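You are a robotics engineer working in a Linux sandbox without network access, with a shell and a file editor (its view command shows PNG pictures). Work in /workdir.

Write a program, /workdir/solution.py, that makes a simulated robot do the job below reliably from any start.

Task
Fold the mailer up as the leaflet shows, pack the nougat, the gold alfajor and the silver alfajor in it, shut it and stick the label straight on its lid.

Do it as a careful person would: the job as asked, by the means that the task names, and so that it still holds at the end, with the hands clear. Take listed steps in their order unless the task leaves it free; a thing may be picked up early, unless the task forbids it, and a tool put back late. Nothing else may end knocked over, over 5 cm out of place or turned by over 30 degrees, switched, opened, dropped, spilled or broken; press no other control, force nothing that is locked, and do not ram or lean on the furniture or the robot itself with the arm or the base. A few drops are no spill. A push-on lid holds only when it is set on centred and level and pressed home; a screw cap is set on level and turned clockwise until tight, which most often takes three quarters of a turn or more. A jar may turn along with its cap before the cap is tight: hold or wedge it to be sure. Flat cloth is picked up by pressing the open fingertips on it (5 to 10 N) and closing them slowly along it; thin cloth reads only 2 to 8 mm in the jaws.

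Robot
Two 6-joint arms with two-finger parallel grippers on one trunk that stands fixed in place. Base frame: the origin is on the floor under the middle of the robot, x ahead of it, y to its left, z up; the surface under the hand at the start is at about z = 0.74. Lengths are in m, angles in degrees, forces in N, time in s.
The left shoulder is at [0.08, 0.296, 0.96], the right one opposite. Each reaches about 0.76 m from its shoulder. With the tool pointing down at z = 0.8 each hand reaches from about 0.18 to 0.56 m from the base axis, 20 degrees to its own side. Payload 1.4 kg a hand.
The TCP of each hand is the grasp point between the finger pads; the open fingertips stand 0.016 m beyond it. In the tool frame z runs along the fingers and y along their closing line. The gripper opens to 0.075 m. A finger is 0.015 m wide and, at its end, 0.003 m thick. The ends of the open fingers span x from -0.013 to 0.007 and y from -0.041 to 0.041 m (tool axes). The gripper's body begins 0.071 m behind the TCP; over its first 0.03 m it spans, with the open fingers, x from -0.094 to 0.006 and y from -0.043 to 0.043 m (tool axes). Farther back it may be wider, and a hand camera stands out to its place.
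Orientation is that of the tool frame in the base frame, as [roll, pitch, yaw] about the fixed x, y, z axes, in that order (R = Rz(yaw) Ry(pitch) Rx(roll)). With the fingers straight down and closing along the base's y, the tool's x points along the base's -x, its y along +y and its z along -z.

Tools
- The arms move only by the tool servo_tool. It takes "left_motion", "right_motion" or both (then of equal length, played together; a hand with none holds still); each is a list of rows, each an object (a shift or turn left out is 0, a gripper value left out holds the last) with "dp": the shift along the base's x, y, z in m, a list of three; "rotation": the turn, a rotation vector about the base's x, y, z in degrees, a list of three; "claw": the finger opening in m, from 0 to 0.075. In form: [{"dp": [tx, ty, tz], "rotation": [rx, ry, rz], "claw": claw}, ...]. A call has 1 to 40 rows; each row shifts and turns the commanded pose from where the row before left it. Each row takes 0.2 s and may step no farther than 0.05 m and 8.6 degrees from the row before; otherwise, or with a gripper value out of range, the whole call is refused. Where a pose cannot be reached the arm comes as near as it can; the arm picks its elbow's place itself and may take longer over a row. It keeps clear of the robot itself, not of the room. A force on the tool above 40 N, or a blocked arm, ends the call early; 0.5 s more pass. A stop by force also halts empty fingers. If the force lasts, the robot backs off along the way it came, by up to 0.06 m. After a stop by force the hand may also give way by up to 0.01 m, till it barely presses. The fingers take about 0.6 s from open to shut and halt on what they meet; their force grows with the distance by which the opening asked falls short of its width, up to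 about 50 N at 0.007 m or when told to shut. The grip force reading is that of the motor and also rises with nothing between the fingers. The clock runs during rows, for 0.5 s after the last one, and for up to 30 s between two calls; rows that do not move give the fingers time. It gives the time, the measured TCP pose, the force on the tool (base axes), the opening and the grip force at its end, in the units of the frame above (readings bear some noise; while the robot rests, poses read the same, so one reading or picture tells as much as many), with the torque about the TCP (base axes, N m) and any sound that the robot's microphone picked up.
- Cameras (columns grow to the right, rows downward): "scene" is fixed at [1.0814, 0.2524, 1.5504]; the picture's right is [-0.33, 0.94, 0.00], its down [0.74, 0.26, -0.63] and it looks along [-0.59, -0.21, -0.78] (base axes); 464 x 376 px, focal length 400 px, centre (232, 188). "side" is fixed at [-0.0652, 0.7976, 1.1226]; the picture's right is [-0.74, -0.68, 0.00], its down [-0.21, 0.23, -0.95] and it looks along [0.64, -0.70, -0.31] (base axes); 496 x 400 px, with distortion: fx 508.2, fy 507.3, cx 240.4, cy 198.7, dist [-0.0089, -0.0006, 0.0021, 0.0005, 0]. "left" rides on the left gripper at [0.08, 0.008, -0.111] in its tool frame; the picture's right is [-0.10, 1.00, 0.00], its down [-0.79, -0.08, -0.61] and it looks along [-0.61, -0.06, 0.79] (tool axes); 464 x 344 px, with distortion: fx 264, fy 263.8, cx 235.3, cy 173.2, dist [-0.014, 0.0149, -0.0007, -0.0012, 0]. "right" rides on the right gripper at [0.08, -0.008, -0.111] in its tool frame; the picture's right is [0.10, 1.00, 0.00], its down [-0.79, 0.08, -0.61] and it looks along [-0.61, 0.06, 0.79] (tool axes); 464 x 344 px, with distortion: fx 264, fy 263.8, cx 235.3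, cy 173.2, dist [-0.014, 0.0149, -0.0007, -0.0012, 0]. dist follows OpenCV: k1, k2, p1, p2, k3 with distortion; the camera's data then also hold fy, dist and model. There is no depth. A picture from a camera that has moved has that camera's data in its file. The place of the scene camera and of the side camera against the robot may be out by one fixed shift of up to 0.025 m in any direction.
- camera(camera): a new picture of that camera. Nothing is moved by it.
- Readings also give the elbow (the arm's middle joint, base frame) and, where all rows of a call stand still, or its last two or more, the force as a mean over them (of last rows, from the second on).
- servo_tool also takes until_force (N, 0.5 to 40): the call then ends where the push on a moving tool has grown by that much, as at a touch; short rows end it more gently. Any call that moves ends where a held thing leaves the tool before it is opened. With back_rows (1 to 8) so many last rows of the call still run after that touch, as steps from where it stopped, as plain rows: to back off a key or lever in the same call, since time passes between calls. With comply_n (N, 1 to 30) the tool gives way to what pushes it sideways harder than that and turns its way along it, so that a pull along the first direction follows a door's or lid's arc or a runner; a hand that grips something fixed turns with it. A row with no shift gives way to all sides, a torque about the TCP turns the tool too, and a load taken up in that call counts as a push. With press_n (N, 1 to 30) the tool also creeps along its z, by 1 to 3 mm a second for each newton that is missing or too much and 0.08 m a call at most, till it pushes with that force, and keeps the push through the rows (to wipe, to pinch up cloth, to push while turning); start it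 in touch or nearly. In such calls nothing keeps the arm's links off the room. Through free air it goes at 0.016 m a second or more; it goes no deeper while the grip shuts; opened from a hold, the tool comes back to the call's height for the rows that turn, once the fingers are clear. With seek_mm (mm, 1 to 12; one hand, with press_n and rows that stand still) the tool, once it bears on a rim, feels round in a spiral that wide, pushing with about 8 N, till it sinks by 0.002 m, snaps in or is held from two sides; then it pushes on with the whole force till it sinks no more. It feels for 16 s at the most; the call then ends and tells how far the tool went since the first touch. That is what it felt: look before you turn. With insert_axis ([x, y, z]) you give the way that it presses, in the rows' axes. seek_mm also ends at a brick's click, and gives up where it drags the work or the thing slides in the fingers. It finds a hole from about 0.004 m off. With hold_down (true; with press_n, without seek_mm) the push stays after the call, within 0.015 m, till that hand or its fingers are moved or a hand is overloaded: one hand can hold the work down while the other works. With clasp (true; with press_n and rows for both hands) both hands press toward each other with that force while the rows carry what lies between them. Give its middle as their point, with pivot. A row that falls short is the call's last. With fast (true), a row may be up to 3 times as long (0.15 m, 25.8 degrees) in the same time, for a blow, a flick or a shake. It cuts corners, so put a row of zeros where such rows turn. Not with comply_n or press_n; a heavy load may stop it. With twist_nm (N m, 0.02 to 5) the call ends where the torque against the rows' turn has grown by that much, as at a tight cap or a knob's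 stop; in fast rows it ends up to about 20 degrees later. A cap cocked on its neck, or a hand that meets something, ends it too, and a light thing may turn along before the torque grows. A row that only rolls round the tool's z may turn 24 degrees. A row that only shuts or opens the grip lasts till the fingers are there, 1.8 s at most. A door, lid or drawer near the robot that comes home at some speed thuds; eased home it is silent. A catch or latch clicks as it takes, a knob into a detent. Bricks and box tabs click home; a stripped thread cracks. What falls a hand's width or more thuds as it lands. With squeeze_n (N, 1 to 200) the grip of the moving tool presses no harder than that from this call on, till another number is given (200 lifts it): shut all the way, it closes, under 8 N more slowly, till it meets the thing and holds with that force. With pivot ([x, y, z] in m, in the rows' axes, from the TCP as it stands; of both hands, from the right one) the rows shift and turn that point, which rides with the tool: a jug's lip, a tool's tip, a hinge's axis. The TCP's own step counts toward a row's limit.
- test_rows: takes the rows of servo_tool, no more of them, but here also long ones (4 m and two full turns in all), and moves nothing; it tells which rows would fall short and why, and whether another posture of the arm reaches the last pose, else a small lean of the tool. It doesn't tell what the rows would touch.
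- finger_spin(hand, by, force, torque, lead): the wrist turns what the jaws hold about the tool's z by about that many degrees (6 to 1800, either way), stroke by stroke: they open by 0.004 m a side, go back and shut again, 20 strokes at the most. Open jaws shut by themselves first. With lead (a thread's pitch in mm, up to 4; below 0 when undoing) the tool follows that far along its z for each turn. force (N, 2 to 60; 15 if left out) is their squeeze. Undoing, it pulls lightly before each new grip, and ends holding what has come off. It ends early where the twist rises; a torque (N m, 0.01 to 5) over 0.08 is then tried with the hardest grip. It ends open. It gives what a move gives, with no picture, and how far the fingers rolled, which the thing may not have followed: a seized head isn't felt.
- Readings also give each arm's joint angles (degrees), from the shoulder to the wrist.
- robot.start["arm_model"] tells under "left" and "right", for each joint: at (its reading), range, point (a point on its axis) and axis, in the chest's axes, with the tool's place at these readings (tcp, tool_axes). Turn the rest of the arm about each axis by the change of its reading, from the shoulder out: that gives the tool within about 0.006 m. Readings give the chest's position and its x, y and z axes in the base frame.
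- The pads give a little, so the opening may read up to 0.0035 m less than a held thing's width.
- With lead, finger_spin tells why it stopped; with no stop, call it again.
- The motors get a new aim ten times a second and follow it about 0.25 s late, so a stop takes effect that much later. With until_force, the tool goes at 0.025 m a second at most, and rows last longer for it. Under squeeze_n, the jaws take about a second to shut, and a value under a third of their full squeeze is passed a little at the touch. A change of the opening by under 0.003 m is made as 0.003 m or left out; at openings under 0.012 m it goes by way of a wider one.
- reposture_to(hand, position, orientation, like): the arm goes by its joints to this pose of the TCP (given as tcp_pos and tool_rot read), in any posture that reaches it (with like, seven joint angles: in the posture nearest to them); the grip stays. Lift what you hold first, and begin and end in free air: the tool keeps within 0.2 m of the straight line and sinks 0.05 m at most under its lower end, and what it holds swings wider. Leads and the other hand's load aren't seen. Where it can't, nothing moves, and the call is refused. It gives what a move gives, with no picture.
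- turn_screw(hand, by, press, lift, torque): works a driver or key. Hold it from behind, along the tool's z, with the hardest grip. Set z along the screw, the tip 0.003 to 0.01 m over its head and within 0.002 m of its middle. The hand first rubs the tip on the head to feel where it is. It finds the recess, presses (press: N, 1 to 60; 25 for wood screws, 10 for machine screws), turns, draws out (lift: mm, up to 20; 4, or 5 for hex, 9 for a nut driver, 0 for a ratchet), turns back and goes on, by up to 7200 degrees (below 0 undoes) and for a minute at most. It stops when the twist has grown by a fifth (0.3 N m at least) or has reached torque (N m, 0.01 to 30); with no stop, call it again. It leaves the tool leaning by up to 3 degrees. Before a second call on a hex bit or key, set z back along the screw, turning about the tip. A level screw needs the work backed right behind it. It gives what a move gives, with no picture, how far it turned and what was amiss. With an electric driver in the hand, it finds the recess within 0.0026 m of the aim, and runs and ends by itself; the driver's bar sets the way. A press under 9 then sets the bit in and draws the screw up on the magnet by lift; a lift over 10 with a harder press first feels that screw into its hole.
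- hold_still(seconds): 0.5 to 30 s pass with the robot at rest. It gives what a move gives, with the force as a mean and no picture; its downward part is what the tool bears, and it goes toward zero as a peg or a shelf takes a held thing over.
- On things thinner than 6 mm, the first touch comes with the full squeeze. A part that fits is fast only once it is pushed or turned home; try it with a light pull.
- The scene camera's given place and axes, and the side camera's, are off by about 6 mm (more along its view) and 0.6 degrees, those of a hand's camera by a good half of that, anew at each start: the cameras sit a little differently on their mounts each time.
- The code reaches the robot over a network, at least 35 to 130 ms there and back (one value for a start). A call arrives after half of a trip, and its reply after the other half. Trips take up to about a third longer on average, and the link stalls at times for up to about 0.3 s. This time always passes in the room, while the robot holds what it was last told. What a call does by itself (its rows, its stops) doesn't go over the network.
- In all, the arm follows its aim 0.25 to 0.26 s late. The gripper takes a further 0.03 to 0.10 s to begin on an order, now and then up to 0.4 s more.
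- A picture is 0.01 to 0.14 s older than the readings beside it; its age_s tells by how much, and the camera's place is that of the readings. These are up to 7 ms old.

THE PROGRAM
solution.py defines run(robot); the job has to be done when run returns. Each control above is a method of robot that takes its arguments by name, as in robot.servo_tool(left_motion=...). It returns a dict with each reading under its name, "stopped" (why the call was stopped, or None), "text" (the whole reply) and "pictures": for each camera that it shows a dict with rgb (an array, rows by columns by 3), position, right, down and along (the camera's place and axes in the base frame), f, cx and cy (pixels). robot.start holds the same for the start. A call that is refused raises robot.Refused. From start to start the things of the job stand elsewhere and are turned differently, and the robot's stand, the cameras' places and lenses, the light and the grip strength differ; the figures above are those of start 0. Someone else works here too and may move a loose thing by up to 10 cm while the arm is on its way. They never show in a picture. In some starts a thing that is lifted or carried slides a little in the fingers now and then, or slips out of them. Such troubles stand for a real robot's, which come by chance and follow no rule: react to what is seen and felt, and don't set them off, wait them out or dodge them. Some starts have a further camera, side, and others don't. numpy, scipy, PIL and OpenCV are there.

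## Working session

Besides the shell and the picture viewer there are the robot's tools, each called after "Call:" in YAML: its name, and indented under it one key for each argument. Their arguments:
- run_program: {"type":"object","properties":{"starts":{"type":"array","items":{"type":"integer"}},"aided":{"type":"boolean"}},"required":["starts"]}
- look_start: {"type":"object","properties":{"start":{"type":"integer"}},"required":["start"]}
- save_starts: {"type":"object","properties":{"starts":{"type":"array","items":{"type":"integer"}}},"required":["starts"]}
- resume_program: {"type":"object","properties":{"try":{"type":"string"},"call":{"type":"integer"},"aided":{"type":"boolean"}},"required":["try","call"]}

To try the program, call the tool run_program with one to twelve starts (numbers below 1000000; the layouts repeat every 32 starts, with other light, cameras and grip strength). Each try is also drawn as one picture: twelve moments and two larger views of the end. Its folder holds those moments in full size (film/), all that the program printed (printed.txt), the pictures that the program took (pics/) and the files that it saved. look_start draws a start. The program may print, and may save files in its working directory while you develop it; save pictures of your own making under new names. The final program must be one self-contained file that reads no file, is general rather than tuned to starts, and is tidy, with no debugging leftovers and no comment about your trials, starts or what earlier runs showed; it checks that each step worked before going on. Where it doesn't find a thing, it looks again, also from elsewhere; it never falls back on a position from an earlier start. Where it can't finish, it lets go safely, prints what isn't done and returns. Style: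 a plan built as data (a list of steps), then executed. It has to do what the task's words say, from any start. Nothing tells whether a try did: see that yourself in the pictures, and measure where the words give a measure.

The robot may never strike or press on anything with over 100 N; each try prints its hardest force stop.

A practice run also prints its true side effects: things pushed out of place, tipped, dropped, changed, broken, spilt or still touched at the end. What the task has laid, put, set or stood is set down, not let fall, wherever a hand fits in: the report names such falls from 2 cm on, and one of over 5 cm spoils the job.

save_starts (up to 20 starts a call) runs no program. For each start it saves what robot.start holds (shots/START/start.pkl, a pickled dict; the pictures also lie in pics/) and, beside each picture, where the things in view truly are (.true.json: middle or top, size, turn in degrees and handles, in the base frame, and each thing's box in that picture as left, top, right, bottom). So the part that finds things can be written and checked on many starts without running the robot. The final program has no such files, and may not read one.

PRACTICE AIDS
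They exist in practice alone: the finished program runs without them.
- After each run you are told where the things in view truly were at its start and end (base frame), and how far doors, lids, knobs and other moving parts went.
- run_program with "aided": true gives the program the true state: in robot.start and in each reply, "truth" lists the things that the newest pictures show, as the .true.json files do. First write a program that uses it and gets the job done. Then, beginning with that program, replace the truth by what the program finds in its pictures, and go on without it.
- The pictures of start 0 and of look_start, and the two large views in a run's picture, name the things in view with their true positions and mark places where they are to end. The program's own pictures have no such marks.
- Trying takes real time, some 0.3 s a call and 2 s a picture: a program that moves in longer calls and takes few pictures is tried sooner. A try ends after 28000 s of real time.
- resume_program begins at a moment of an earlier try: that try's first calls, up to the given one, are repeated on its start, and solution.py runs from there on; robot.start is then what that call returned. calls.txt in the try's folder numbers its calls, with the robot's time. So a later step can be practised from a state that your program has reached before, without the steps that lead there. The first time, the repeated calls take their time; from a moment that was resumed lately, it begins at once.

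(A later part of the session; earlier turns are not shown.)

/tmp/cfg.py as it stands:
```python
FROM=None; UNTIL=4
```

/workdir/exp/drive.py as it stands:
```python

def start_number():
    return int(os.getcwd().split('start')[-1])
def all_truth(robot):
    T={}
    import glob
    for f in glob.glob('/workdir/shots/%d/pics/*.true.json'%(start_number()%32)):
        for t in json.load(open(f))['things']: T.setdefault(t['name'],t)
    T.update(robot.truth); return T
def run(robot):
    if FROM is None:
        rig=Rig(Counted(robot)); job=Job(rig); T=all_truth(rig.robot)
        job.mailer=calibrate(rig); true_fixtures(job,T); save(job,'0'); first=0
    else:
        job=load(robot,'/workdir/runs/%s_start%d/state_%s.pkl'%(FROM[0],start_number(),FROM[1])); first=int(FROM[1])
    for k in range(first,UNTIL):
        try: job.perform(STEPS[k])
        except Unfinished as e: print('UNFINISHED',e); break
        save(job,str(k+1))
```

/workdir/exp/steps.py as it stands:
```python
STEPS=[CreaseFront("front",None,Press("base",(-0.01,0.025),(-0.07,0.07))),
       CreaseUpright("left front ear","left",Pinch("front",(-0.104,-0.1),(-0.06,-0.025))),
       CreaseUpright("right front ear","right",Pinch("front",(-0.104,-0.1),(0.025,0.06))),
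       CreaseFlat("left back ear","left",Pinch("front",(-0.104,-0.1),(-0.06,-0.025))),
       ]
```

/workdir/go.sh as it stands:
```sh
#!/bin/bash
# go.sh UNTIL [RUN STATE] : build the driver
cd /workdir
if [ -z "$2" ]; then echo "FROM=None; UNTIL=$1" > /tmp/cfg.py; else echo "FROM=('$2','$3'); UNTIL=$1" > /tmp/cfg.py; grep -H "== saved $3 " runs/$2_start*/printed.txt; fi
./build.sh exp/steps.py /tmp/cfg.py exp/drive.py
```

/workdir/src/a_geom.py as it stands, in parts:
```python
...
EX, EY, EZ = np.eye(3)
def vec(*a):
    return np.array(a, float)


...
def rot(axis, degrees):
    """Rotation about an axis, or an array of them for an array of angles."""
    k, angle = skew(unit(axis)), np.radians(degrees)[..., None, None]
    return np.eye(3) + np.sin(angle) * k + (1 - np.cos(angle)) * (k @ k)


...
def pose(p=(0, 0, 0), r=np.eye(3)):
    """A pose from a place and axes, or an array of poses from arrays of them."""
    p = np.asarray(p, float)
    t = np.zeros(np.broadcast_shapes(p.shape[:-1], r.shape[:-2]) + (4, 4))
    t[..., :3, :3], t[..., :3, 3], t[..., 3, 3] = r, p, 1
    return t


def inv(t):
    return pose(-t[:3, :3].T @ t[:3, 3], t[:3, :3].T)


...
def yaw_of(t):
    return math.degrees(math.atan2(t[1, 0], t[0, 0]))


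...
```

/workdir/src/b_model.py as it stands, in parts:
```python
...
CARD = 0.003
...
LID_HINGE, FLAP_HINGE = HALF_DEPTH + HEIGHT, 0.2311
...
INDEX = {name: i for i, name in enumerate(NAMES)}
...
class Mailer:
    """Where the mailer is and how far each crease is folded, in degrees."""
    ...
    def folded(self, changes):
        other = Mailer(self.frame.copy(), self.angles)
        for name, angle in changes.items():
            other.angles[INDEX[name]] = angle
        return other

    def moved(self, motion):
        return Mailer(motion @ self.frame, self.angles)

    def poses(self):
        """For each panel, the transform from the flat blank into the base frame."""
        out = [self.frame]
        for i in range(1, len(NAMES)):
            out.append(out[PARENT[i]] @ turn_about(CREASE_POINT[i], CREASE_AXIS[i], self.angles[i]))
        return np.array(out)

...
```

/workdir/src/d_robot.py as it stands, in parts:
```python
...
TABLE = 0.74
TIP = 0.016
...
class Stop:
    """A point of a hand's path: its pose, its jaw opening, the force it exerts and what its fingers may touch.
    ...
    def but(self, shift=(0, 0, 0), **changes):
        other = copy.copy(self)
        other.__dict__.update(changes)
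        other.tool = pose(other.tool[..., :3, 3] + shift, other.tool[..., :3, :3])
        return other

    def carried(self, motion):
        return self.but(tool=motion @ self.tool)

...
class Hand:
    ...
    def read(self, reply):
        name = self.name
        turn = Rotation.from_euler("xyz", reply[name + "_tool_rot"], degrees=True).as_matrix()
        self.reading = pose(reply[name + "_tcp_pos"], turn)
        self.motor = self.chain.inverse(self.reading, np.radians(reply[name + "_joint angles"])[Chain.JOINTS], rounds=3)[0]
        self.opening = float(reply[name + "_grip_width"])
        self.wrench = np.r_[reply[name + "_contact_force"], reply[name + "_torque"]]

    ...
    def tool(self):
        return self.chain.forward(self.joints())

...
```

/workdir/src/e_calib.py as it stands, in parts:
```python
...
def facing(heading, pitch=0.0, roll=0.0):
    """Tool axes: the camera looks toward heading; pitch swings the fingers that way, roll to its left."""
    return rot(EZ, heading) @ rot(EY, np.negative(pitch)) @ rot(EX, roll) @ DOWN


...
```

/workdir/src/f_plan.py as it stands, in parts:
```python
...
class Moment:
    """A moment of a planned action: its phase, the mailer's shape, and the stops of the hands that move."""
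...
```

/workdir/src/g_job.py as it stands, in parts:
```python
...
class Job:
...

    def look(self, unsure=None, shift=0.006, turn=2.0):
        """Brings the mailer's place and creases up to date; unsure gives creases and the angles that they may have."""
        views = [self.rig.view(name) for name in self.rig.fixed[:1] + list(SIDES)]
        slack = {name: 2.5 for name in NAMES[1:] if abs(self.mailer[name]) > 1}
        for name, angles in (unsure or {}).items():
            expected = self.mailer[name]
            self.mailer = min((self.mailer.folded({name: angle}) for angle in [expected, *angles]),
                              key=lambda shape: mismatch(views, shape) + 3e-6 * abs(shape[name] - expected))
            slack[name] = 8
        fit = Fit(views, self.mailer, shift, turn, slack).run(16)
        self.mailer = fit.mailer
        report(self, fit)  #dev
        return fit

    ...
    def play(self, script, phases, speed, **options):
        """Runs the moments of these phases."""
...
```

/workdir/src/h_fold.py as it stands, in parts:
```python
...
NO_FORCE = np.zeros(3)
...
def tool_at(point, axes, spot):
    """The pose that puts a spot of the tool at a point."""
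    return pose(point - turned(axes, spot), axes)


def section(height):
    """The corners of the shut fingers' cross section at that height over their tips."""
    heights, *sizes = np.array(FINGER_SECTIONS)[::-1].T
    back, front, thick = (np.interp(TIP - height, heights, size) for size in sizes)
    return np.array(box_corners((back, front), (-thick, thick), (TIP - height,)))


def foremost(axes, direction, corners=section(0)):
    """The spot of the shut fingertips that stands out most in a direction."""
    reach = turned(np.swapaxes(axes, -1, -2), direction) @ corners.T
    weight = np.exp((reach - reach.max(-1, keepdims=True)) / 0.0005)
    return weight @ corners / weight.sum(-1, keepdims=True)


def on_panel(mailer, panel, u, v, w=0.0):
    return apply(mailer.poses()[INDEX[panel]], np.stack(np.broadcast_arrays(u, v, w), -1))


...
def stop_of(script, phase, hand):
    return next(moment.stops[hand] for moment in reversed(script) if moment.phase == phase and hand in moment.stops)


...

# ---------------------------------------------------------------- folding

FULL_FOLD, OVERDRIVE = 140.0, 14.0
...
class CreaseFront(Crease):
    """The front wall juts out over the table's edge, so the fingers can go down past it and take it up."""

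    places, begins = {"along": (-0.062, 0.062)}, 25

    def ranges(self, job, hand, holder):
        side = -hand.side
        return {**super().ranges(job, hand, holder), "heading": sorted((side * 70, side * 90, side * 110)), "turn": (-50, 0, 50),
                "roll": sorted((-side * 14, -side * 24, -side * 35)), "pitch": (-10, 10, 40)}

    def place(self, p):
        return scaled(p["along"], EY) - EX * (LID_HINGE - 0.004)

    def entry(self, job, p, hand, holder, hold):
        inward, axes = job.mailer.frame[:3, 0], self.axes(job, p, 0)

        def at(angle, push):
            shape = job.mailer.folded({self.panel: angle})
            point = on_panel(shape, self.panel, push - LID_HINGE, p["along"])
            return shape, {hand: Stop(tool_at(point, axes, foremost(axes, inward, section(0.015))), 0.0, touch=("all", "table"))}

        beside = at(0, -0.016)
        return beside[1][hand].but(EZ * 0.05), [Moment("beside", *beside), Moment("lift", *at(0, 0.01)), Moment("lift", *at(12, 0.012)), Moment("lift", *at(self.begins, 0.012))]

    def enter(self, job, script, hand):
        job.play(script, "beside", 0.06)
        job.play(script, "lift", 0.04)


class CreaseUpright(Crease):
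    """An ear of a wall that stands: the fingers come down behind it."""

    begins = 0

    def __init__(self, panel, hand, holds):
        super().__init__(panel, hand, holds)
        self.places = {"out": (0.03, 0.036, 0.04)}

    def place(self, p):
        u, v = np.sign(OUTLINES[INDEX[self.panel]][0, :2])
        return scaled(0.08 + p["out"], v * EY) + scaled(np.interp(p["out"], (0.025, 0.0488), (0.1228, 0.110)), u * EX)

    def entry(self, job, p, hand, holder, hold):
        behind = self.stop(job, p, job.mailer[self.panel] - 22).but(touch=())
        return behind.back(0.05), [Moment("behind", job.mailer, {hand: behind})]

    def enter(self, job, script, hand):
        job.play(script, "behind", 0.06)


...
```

```bash
cd /workdir && python3 - <<'E'
p='/workdir/src/h_fold.py'; s=open(p).read()
a=s.index('''        def at(angle, push):'''); b=s.index('class CreaseUpright')
s=s[:a]+'''        def at(angle, inset, push):
            shape = job.mailer.folded({self.panel: angle})
            point = on_panel(shape, self.panel, inset - LID_HINGE, p["along"])
            force = push * shape.poses()[INDEX[self.panel], :3, 0]
            return shape, {hand: Stop(tool_at(point, axes, foremost(axes, inward, section(0.015))), 0.0, force, ("all", "table"))}

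        beside = at(0, -0.014, 0)
        return beside[1][hand].but(EZ * 0.05), [
            Moment("beside", *beside), Moment("touch", *at(0, 0.003, 0)),
            *(Moment("lift", *at(angle, 0.003, push)) for angle, push in ((0, 2), (12, 2), (25, 2), (self.begins, 1.5)))]

    def enter(self, job, script, hand):
        job.play(script, "beside", 0.06)
        job.play(script, "touch", 0.03)
        job.play(script, "lift", 0.04)


'''+s[b:]
s=s.replace('''{"along": (-0.062, 0.062)}, 25''','''{"along": (-0.062, 0.062)}, 45''')
s=s.replace('''# ---------------------------------------------------------------- folding
''','''class Slide:
    """Drags the flat blank under the open fingertips until its front wall juts out over the table's edge."""

    def ways(self, job):
        return [(hand,) for hand in sorted(job.rig.hands.values(), key=lambda hand: -hand.side * job.mailer.frame[1, 3])]

    def ranges(self, job, hand):
        return {"heading": (-130, 130), "pitch": (0, 10, 45), "u": (-0.01, 0.02, 0.02)}

    def script(self, job, p, hand):
        mailer, goal = job.mailer, job.place_for_blank()
        axes = facing(yaw_of(mailer.frame) + p["heading"], p["pitch"])
        down = Stop(tool_at(on_panel(mailer, "base", p["u"], 0, CARD / 2), axes, vec(0.007, 0, TIP)), 0.05, -5 * EZ)
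        there = down.carried(goal @ inv(mailer.frame))
        return [Moment("start", mailer, {hand: down.but(EZ * 0.04, force=NO_FORCE)}), Moment("down", mailer, {hand: down.but(EZ * 0.005, force=NO_FORCE)}),
                Moment("press", mailer, {hand: down.but(force=NO_FORCE)}), Moment("press", mailer, {hand: down}),
                Moment("drag", Mailer(goal), {hand: there}), Moment("up", Mailer(goal), {hand: there.but(force=NO_FORCE)}),
                Moment("up", Mailer(goal), {hand: there.but(EZ * 0.06, force=NO_FORCE)})]

    def run(self, job, script, hand):
        script = script()
        job.play(script, "down", 0.08)
        job.play(script, "press", 0.03)
        job.play(script, "drag", 0.03)
        job.mailer = job.mailer.moved(hand.tool() @ inv(stop_of(script, "press", hand).tool))
        job.mailer.frame = pose((*job.mailer.frame[:2, 3], TABLE + CARD / 2), rot(EZ, yaw_of(job.mailer.frame)))
        job.play(script, "up", 0.08)
        job.look(shift=0.02, turn=5, reach=40)


# ---------------------------------------------------------------- folding
''')
open(p,'w').write(s)
p='/workdir/src/g_job.py'; s=open(p).read()
s=s.replace("def look(self, unsure=None, shift=0.006, turn=2.0):","def look(self, unsure=None, shift=0.006, turn=2.0, reach=16):").replace(".run(16)",".run(reach)")
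s=s.replace('''    def look(self''','''    def place_for_blank(self):
        yaw = math.radians(yaw_of(self.mailer.frame))
        x = self.edge + LID_HINGE * math.cos(yaw) - 0.028
        return pose((x, *self.mailer.frame[1:3, 3]), self.mailer.frame[:3, :3])

    def look(self''')
open(p,'w').write(s)
p='/workdir/exp/drive.py'; s=open(p).read()
s=s.replace("    for k in range(first","    job.edge=job.mailer.frame[0,3]-EDGES[start_number()%32] if not hasattr(job,'edge') else job.edge\n    for k in range(first")
s+="\nEDGES=[.112,.112,.104,.1,.11,.132,.126,.18,.166,.166,.202,.146,.206,.118,.162,.116,.13,.148,.13,.1,.106,.148,.132,.134,.178,.152,.136,.138,.19,.13,.124,.142]\n"
open(p,'w').write(s)
E
sed -i 's/^STEPS=\[/STEPS=[Slide(),/' exp/steps.py; ./go.sh 3 019 0
```

```text
runs/019_start0/printed.txt:== saved 0 call 25 sim 46 real 55
runs/019_start14/printed.txt:== saved 0 call 25 sim 47 real 52
```

Call:
resume_program:
  try: "019_start14"
  call: 25
  aided: true

```text
start 14: the program ran to its end; ended at 102 s after 28 calls; force stops 0; side effects: none; picture: runs/021_start14/film.png
truly, at the start (base frame, m): mailer middle [0.456, 0.097, 0.741], turned -85.0 degrees; nougat middle [0.643, 0.29, 0.748], turned -30.0 degrees; mailer inside top [0.46, 0.097, 0.743], turned -85.0 degrees; gold alfajor middle [0.465, -0.243, 0.749], turned -52.0 degrees; silver alfajor middle [0.514, -0.333, 0.749], turned 104.0 degrees; label middle [0.549, -0.16, 0.815], turned -93.0 degrees; mailer front wall middle [0.366, 0.089, 0.741], turned to -0.0 degrees (shut 90.0, open 0.0); mailer left front ear middle [0.358, 0.193, 0.741], turned to -0.0 degrees (shut 90.0, open 0.0); mailer right inner wall middle [0.473, -0.102, 0.741], turned to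 0.0 degrees (shut 90.0, open 0.0); mailer left outer wall middle [0.445, 0.216, 0.741], turned to -0.0 degrees (shut 90.0, open 0.0); mailer right front ear middle [0.376, -0.015, 0.741], turned to -0.0 degrees (shut 90.0, open 0.0); mailer right wall top middle [0.469, -0.063, 0.741], turned to 0.0 degrees (shut 90.0, open 0.0); mailer left wall top middle [0.442, 0.256, 0.741], turned to 0.0 degrees (shut 90.0, open 0.0); mailer right outer wall middle [0.466, -0.023, 0.741], turned to -0.0 degrees (shut 90.0, open 0.0); mailer left inner wall middle [0.439, 0.295, 0.741], turned to 0.0 degrees (shut 90.0, open 0.0); label feeder middle [0.59, -0.163, 0.777], turned -93.0 degrees
truly, at the end (base frame, m): mailer middle [0.422, 0.097, 0.741], turned -86.0 degrees; nougat middle [0.643, 0.29, 0.748], turned -30.0 degrees; mailer inside top [0.426, 0.097, 0.743], turned -86.0 degrees; gold alfajor middle [0.465, -0.243, 0.749], turned -52.0 degrees; silver alfajor middle [0.514, -0.333, 0.749], turned 104.0 degrees; label middle [0.549, -0.16, 0.815], turned -93.0 degrees; mailer left outer wall middle [0.413, 0.217, 0.742], turned to 0.0 degrees (shut 90.0, open 0.0); mailer left back ear middle [0.503, 0.207, 0.742], turned to 0.0 degrees (shut 90.0, open 0.0); mailer back wall middle [0.513, 0.103, 0.741], turned to 0.0 degrees (shut 90.0, open 0.0); mailer left wall top middle [0.411, 0.256, 0.742], turned to -0.0 degrees (shut 90.0, open 0.0); mailer right front ear middle [0.341, -0.013, 0.742], turned to -0.0 degrees (shut 90.0, open 0.0); mailer left front ear middle [0.326, 0.194, 0.742], turned to 0.0 degrees (shut 90.0, open 0.0); mailer front wall middle [0.332, 0.09, 0.742], turned to 0.0 degrees (shut 90.0, open 0.0); mailer right outer wall middle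 [0.431, -0.023, 0.742], turned to 0.0 degrees (shut 90.0, open 0.0); mailer left inner wall middle [0.408, 0.295, 0.742], turned to -0.0 degrees (shut 90.0, open 0.0); mailer right wall top middle [0.434, -0.063, 0.742], turned to -0.0 degrees (shut 90.0, open 0.0)
truly, parts that move: mailer front wall turns from 90 (shut) to 0 (open) degrees: -0 at the start, -0 to -0 on the way, 0 at the end; mailer left front ear turns from 90 (shut) to 0 (open) degrees: -0 at the start, -0 to -0 on the way, 0 at the end; mailer right inner wall turns from 90 (shut) to 0 (open) degrees: 0 at the start, 0 to 0 on the way, 0 at the end; mailer left outer wall turns from 90 (shut) to 0 (open) degrees: -0 at the start, -0 to -0 on the way, 0 at the end; mailer right front ear turns from 90 (shut) to 0 (open) degrees: -0 at the start, -0 to -0 on the way, -0 at the end; mailer right wall top turns from 90 (shut) to 0 (open) degrees: 0 at the start, 0 to 0 on the way, -0 at the end; mailer left wall top turns from 90 (shut) to 0 (open) degrees: 0 at the start, 0 to 0 on the way, -0 at the end; mailer right outer wall turns from 90 (shut) to 0 (open) degrees: -0 at the start, -0 to -0 on the way, 0 at the end
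PLAN Slide  ['left'] cost 0.00 worst 0.00 1 heading=-66.7 pitch=10 u=0.02 call 25
  look [(359, 372), (94, 99), (0, 56)] err -0.6 -0.9 -0.1
  down    l off[ 0 -1 1] F[ 0.  0.3 -0.4]  M[0.456, 0.097, 0.741] 5
  press   l off[-2 0 1] F[ 0.4 0. -5.4]  M[0.456, 0.097, 0.741] 5
  drag    l off[13 -4 2] F[-1.2 0.2 -4.1]  M[0.424, 0.097, 0.741] 4
  up      l off[-1 2 -1] F[ 0.1 -0.2 0.4]  M[0.422, 0.097, 0.742] 4
  look [(365, 378), (118, 120), (88, 118)] err -0.5 -1.2 -0.0
== saved 1 call 36 sim 61 real 21
PLAN CreaseFront front ['right', 'left'] cost 0.12 worst 0.00 1 heading=90.3 pitch=10.4 roll=-22.8 turn=2.25 end pitch=30.4 end roll=-14.7 along=-0.0411 hold u=0.0238 hold v=0.0592 hold heading=-26.9 hold pitch=11.3 hold roll=-12.3 call 36
  look [(284, 306), (176, 204), (118, 122)] err -0.2 -0.2 0.1
  beside  r off[0 1 0] F[ 0.3 0.1 -0.5]  M[0.422, 0.097, 0.741] 4
  touch   r off[-14  0  0] F[ 4.5 0.3 -3.8]  M[0.422, 0.097, 0.741] 4
  lift    r off[1 4 5] F[ 1.9 -0.7 -0.5]  M[0.422, 0.097, 0.741] 4
  sweep   r off[0 1 2] F[ 0.3 0.2 -0.6]  M[0.422, 0.097, 0.741] 4
  back    r off[-3 2 1] F[ 0.8 -0.2 -0.5]  M[0.422, 0.097, 0.741] 4
  look [(290, 307), (170, 201), (155, 158)] err 0.1 -0.6 0.1
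== saved 2 call 53 sim 102 real 93
PLAN CreaseUpright left front ear ['left', 'right'] cost 248.20 worst 3.39 1 heading=-5.73 pitch=2.01 roll=-55 turn=-4.99 end pitch=-10 end roll=-20.3 out=0.03 hold u=-0.1 hold v=-0.0366 hold pitch=-8.19 hold flip=-0.656 call 53
  key start ['right', 'left'] [(1.89, 4), (0.0, 0), (3.39, 57), (0.0, 0), (0.0, 0)] ['r:trunk']
  key behind ['left'] [(0.0, 0), (2.45, 43), (3.3, 2), (0.0, 0)] ['r:trunk', 'l:table']
UNFINISHED the hands cannot get at it
```

```bash
cd /workdir; wc -l src/*.py exp/*.py devhead.py dev.py; cat build.sh go.sh
```

```text
   187 src/a_geom.py
   143 src/b_model.py
   314 src/c_vision.py
   271 src/d_robot.py
   100 src/e_calib.py
   150 src/f_plan.py
    86 src/g_job.py
   281 src/h_fold.py
    11 exp/cal.py
    19 exp/cal1.py
    34 exp/cal2.py
    21 exp/col.py
    22 exp/drive.py
    13 exp/edge.py
     8 exp/find1.py
    17 exp/finger.py
    43 exp/finger2.py
    23 exp/grip.py
    22 exp/ident.py
    21 exp/ident_a.py
    21 exp/ident_b.py
    16 exp/offline.py
    65 exp/outline.py
    19 exp/p1.py
    27 exp/p2.py
    40 exp/p3.py
    36 exp/p4.py
    10 exp/p5.py
    17 exp/p6.py
    29 exp/p7.py
    44 exp/servo1.py
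     5 exp/steps.py
    16 exp/top.py
    92 devhead.py
    28 dev.py
  2251 total
#!/bin/bash
# build.sh exp/x.py : dev build
cd /workdir; cat src/*.py devhead.py "$@" > solution.py; python3 -c "import ast;ast.parse(open('solution.py').read())"
#!/bin/bash
# go.sh UNTIL [RUN STATE] : build the driver
cd /workdir
if [ -z "$2" ]; then echo "FROM=None; UNTIL=$1" > /tmp/cfg.py; else echo "FROM=('$2','$3'); UNTIL=$1" > /tmp/cfg.py; grep -H "== saved $3 " runs/$2_start*/printed.txt; fi
./build.sh exp/steps.py /tmp/cfg.py exp/drive.py
```

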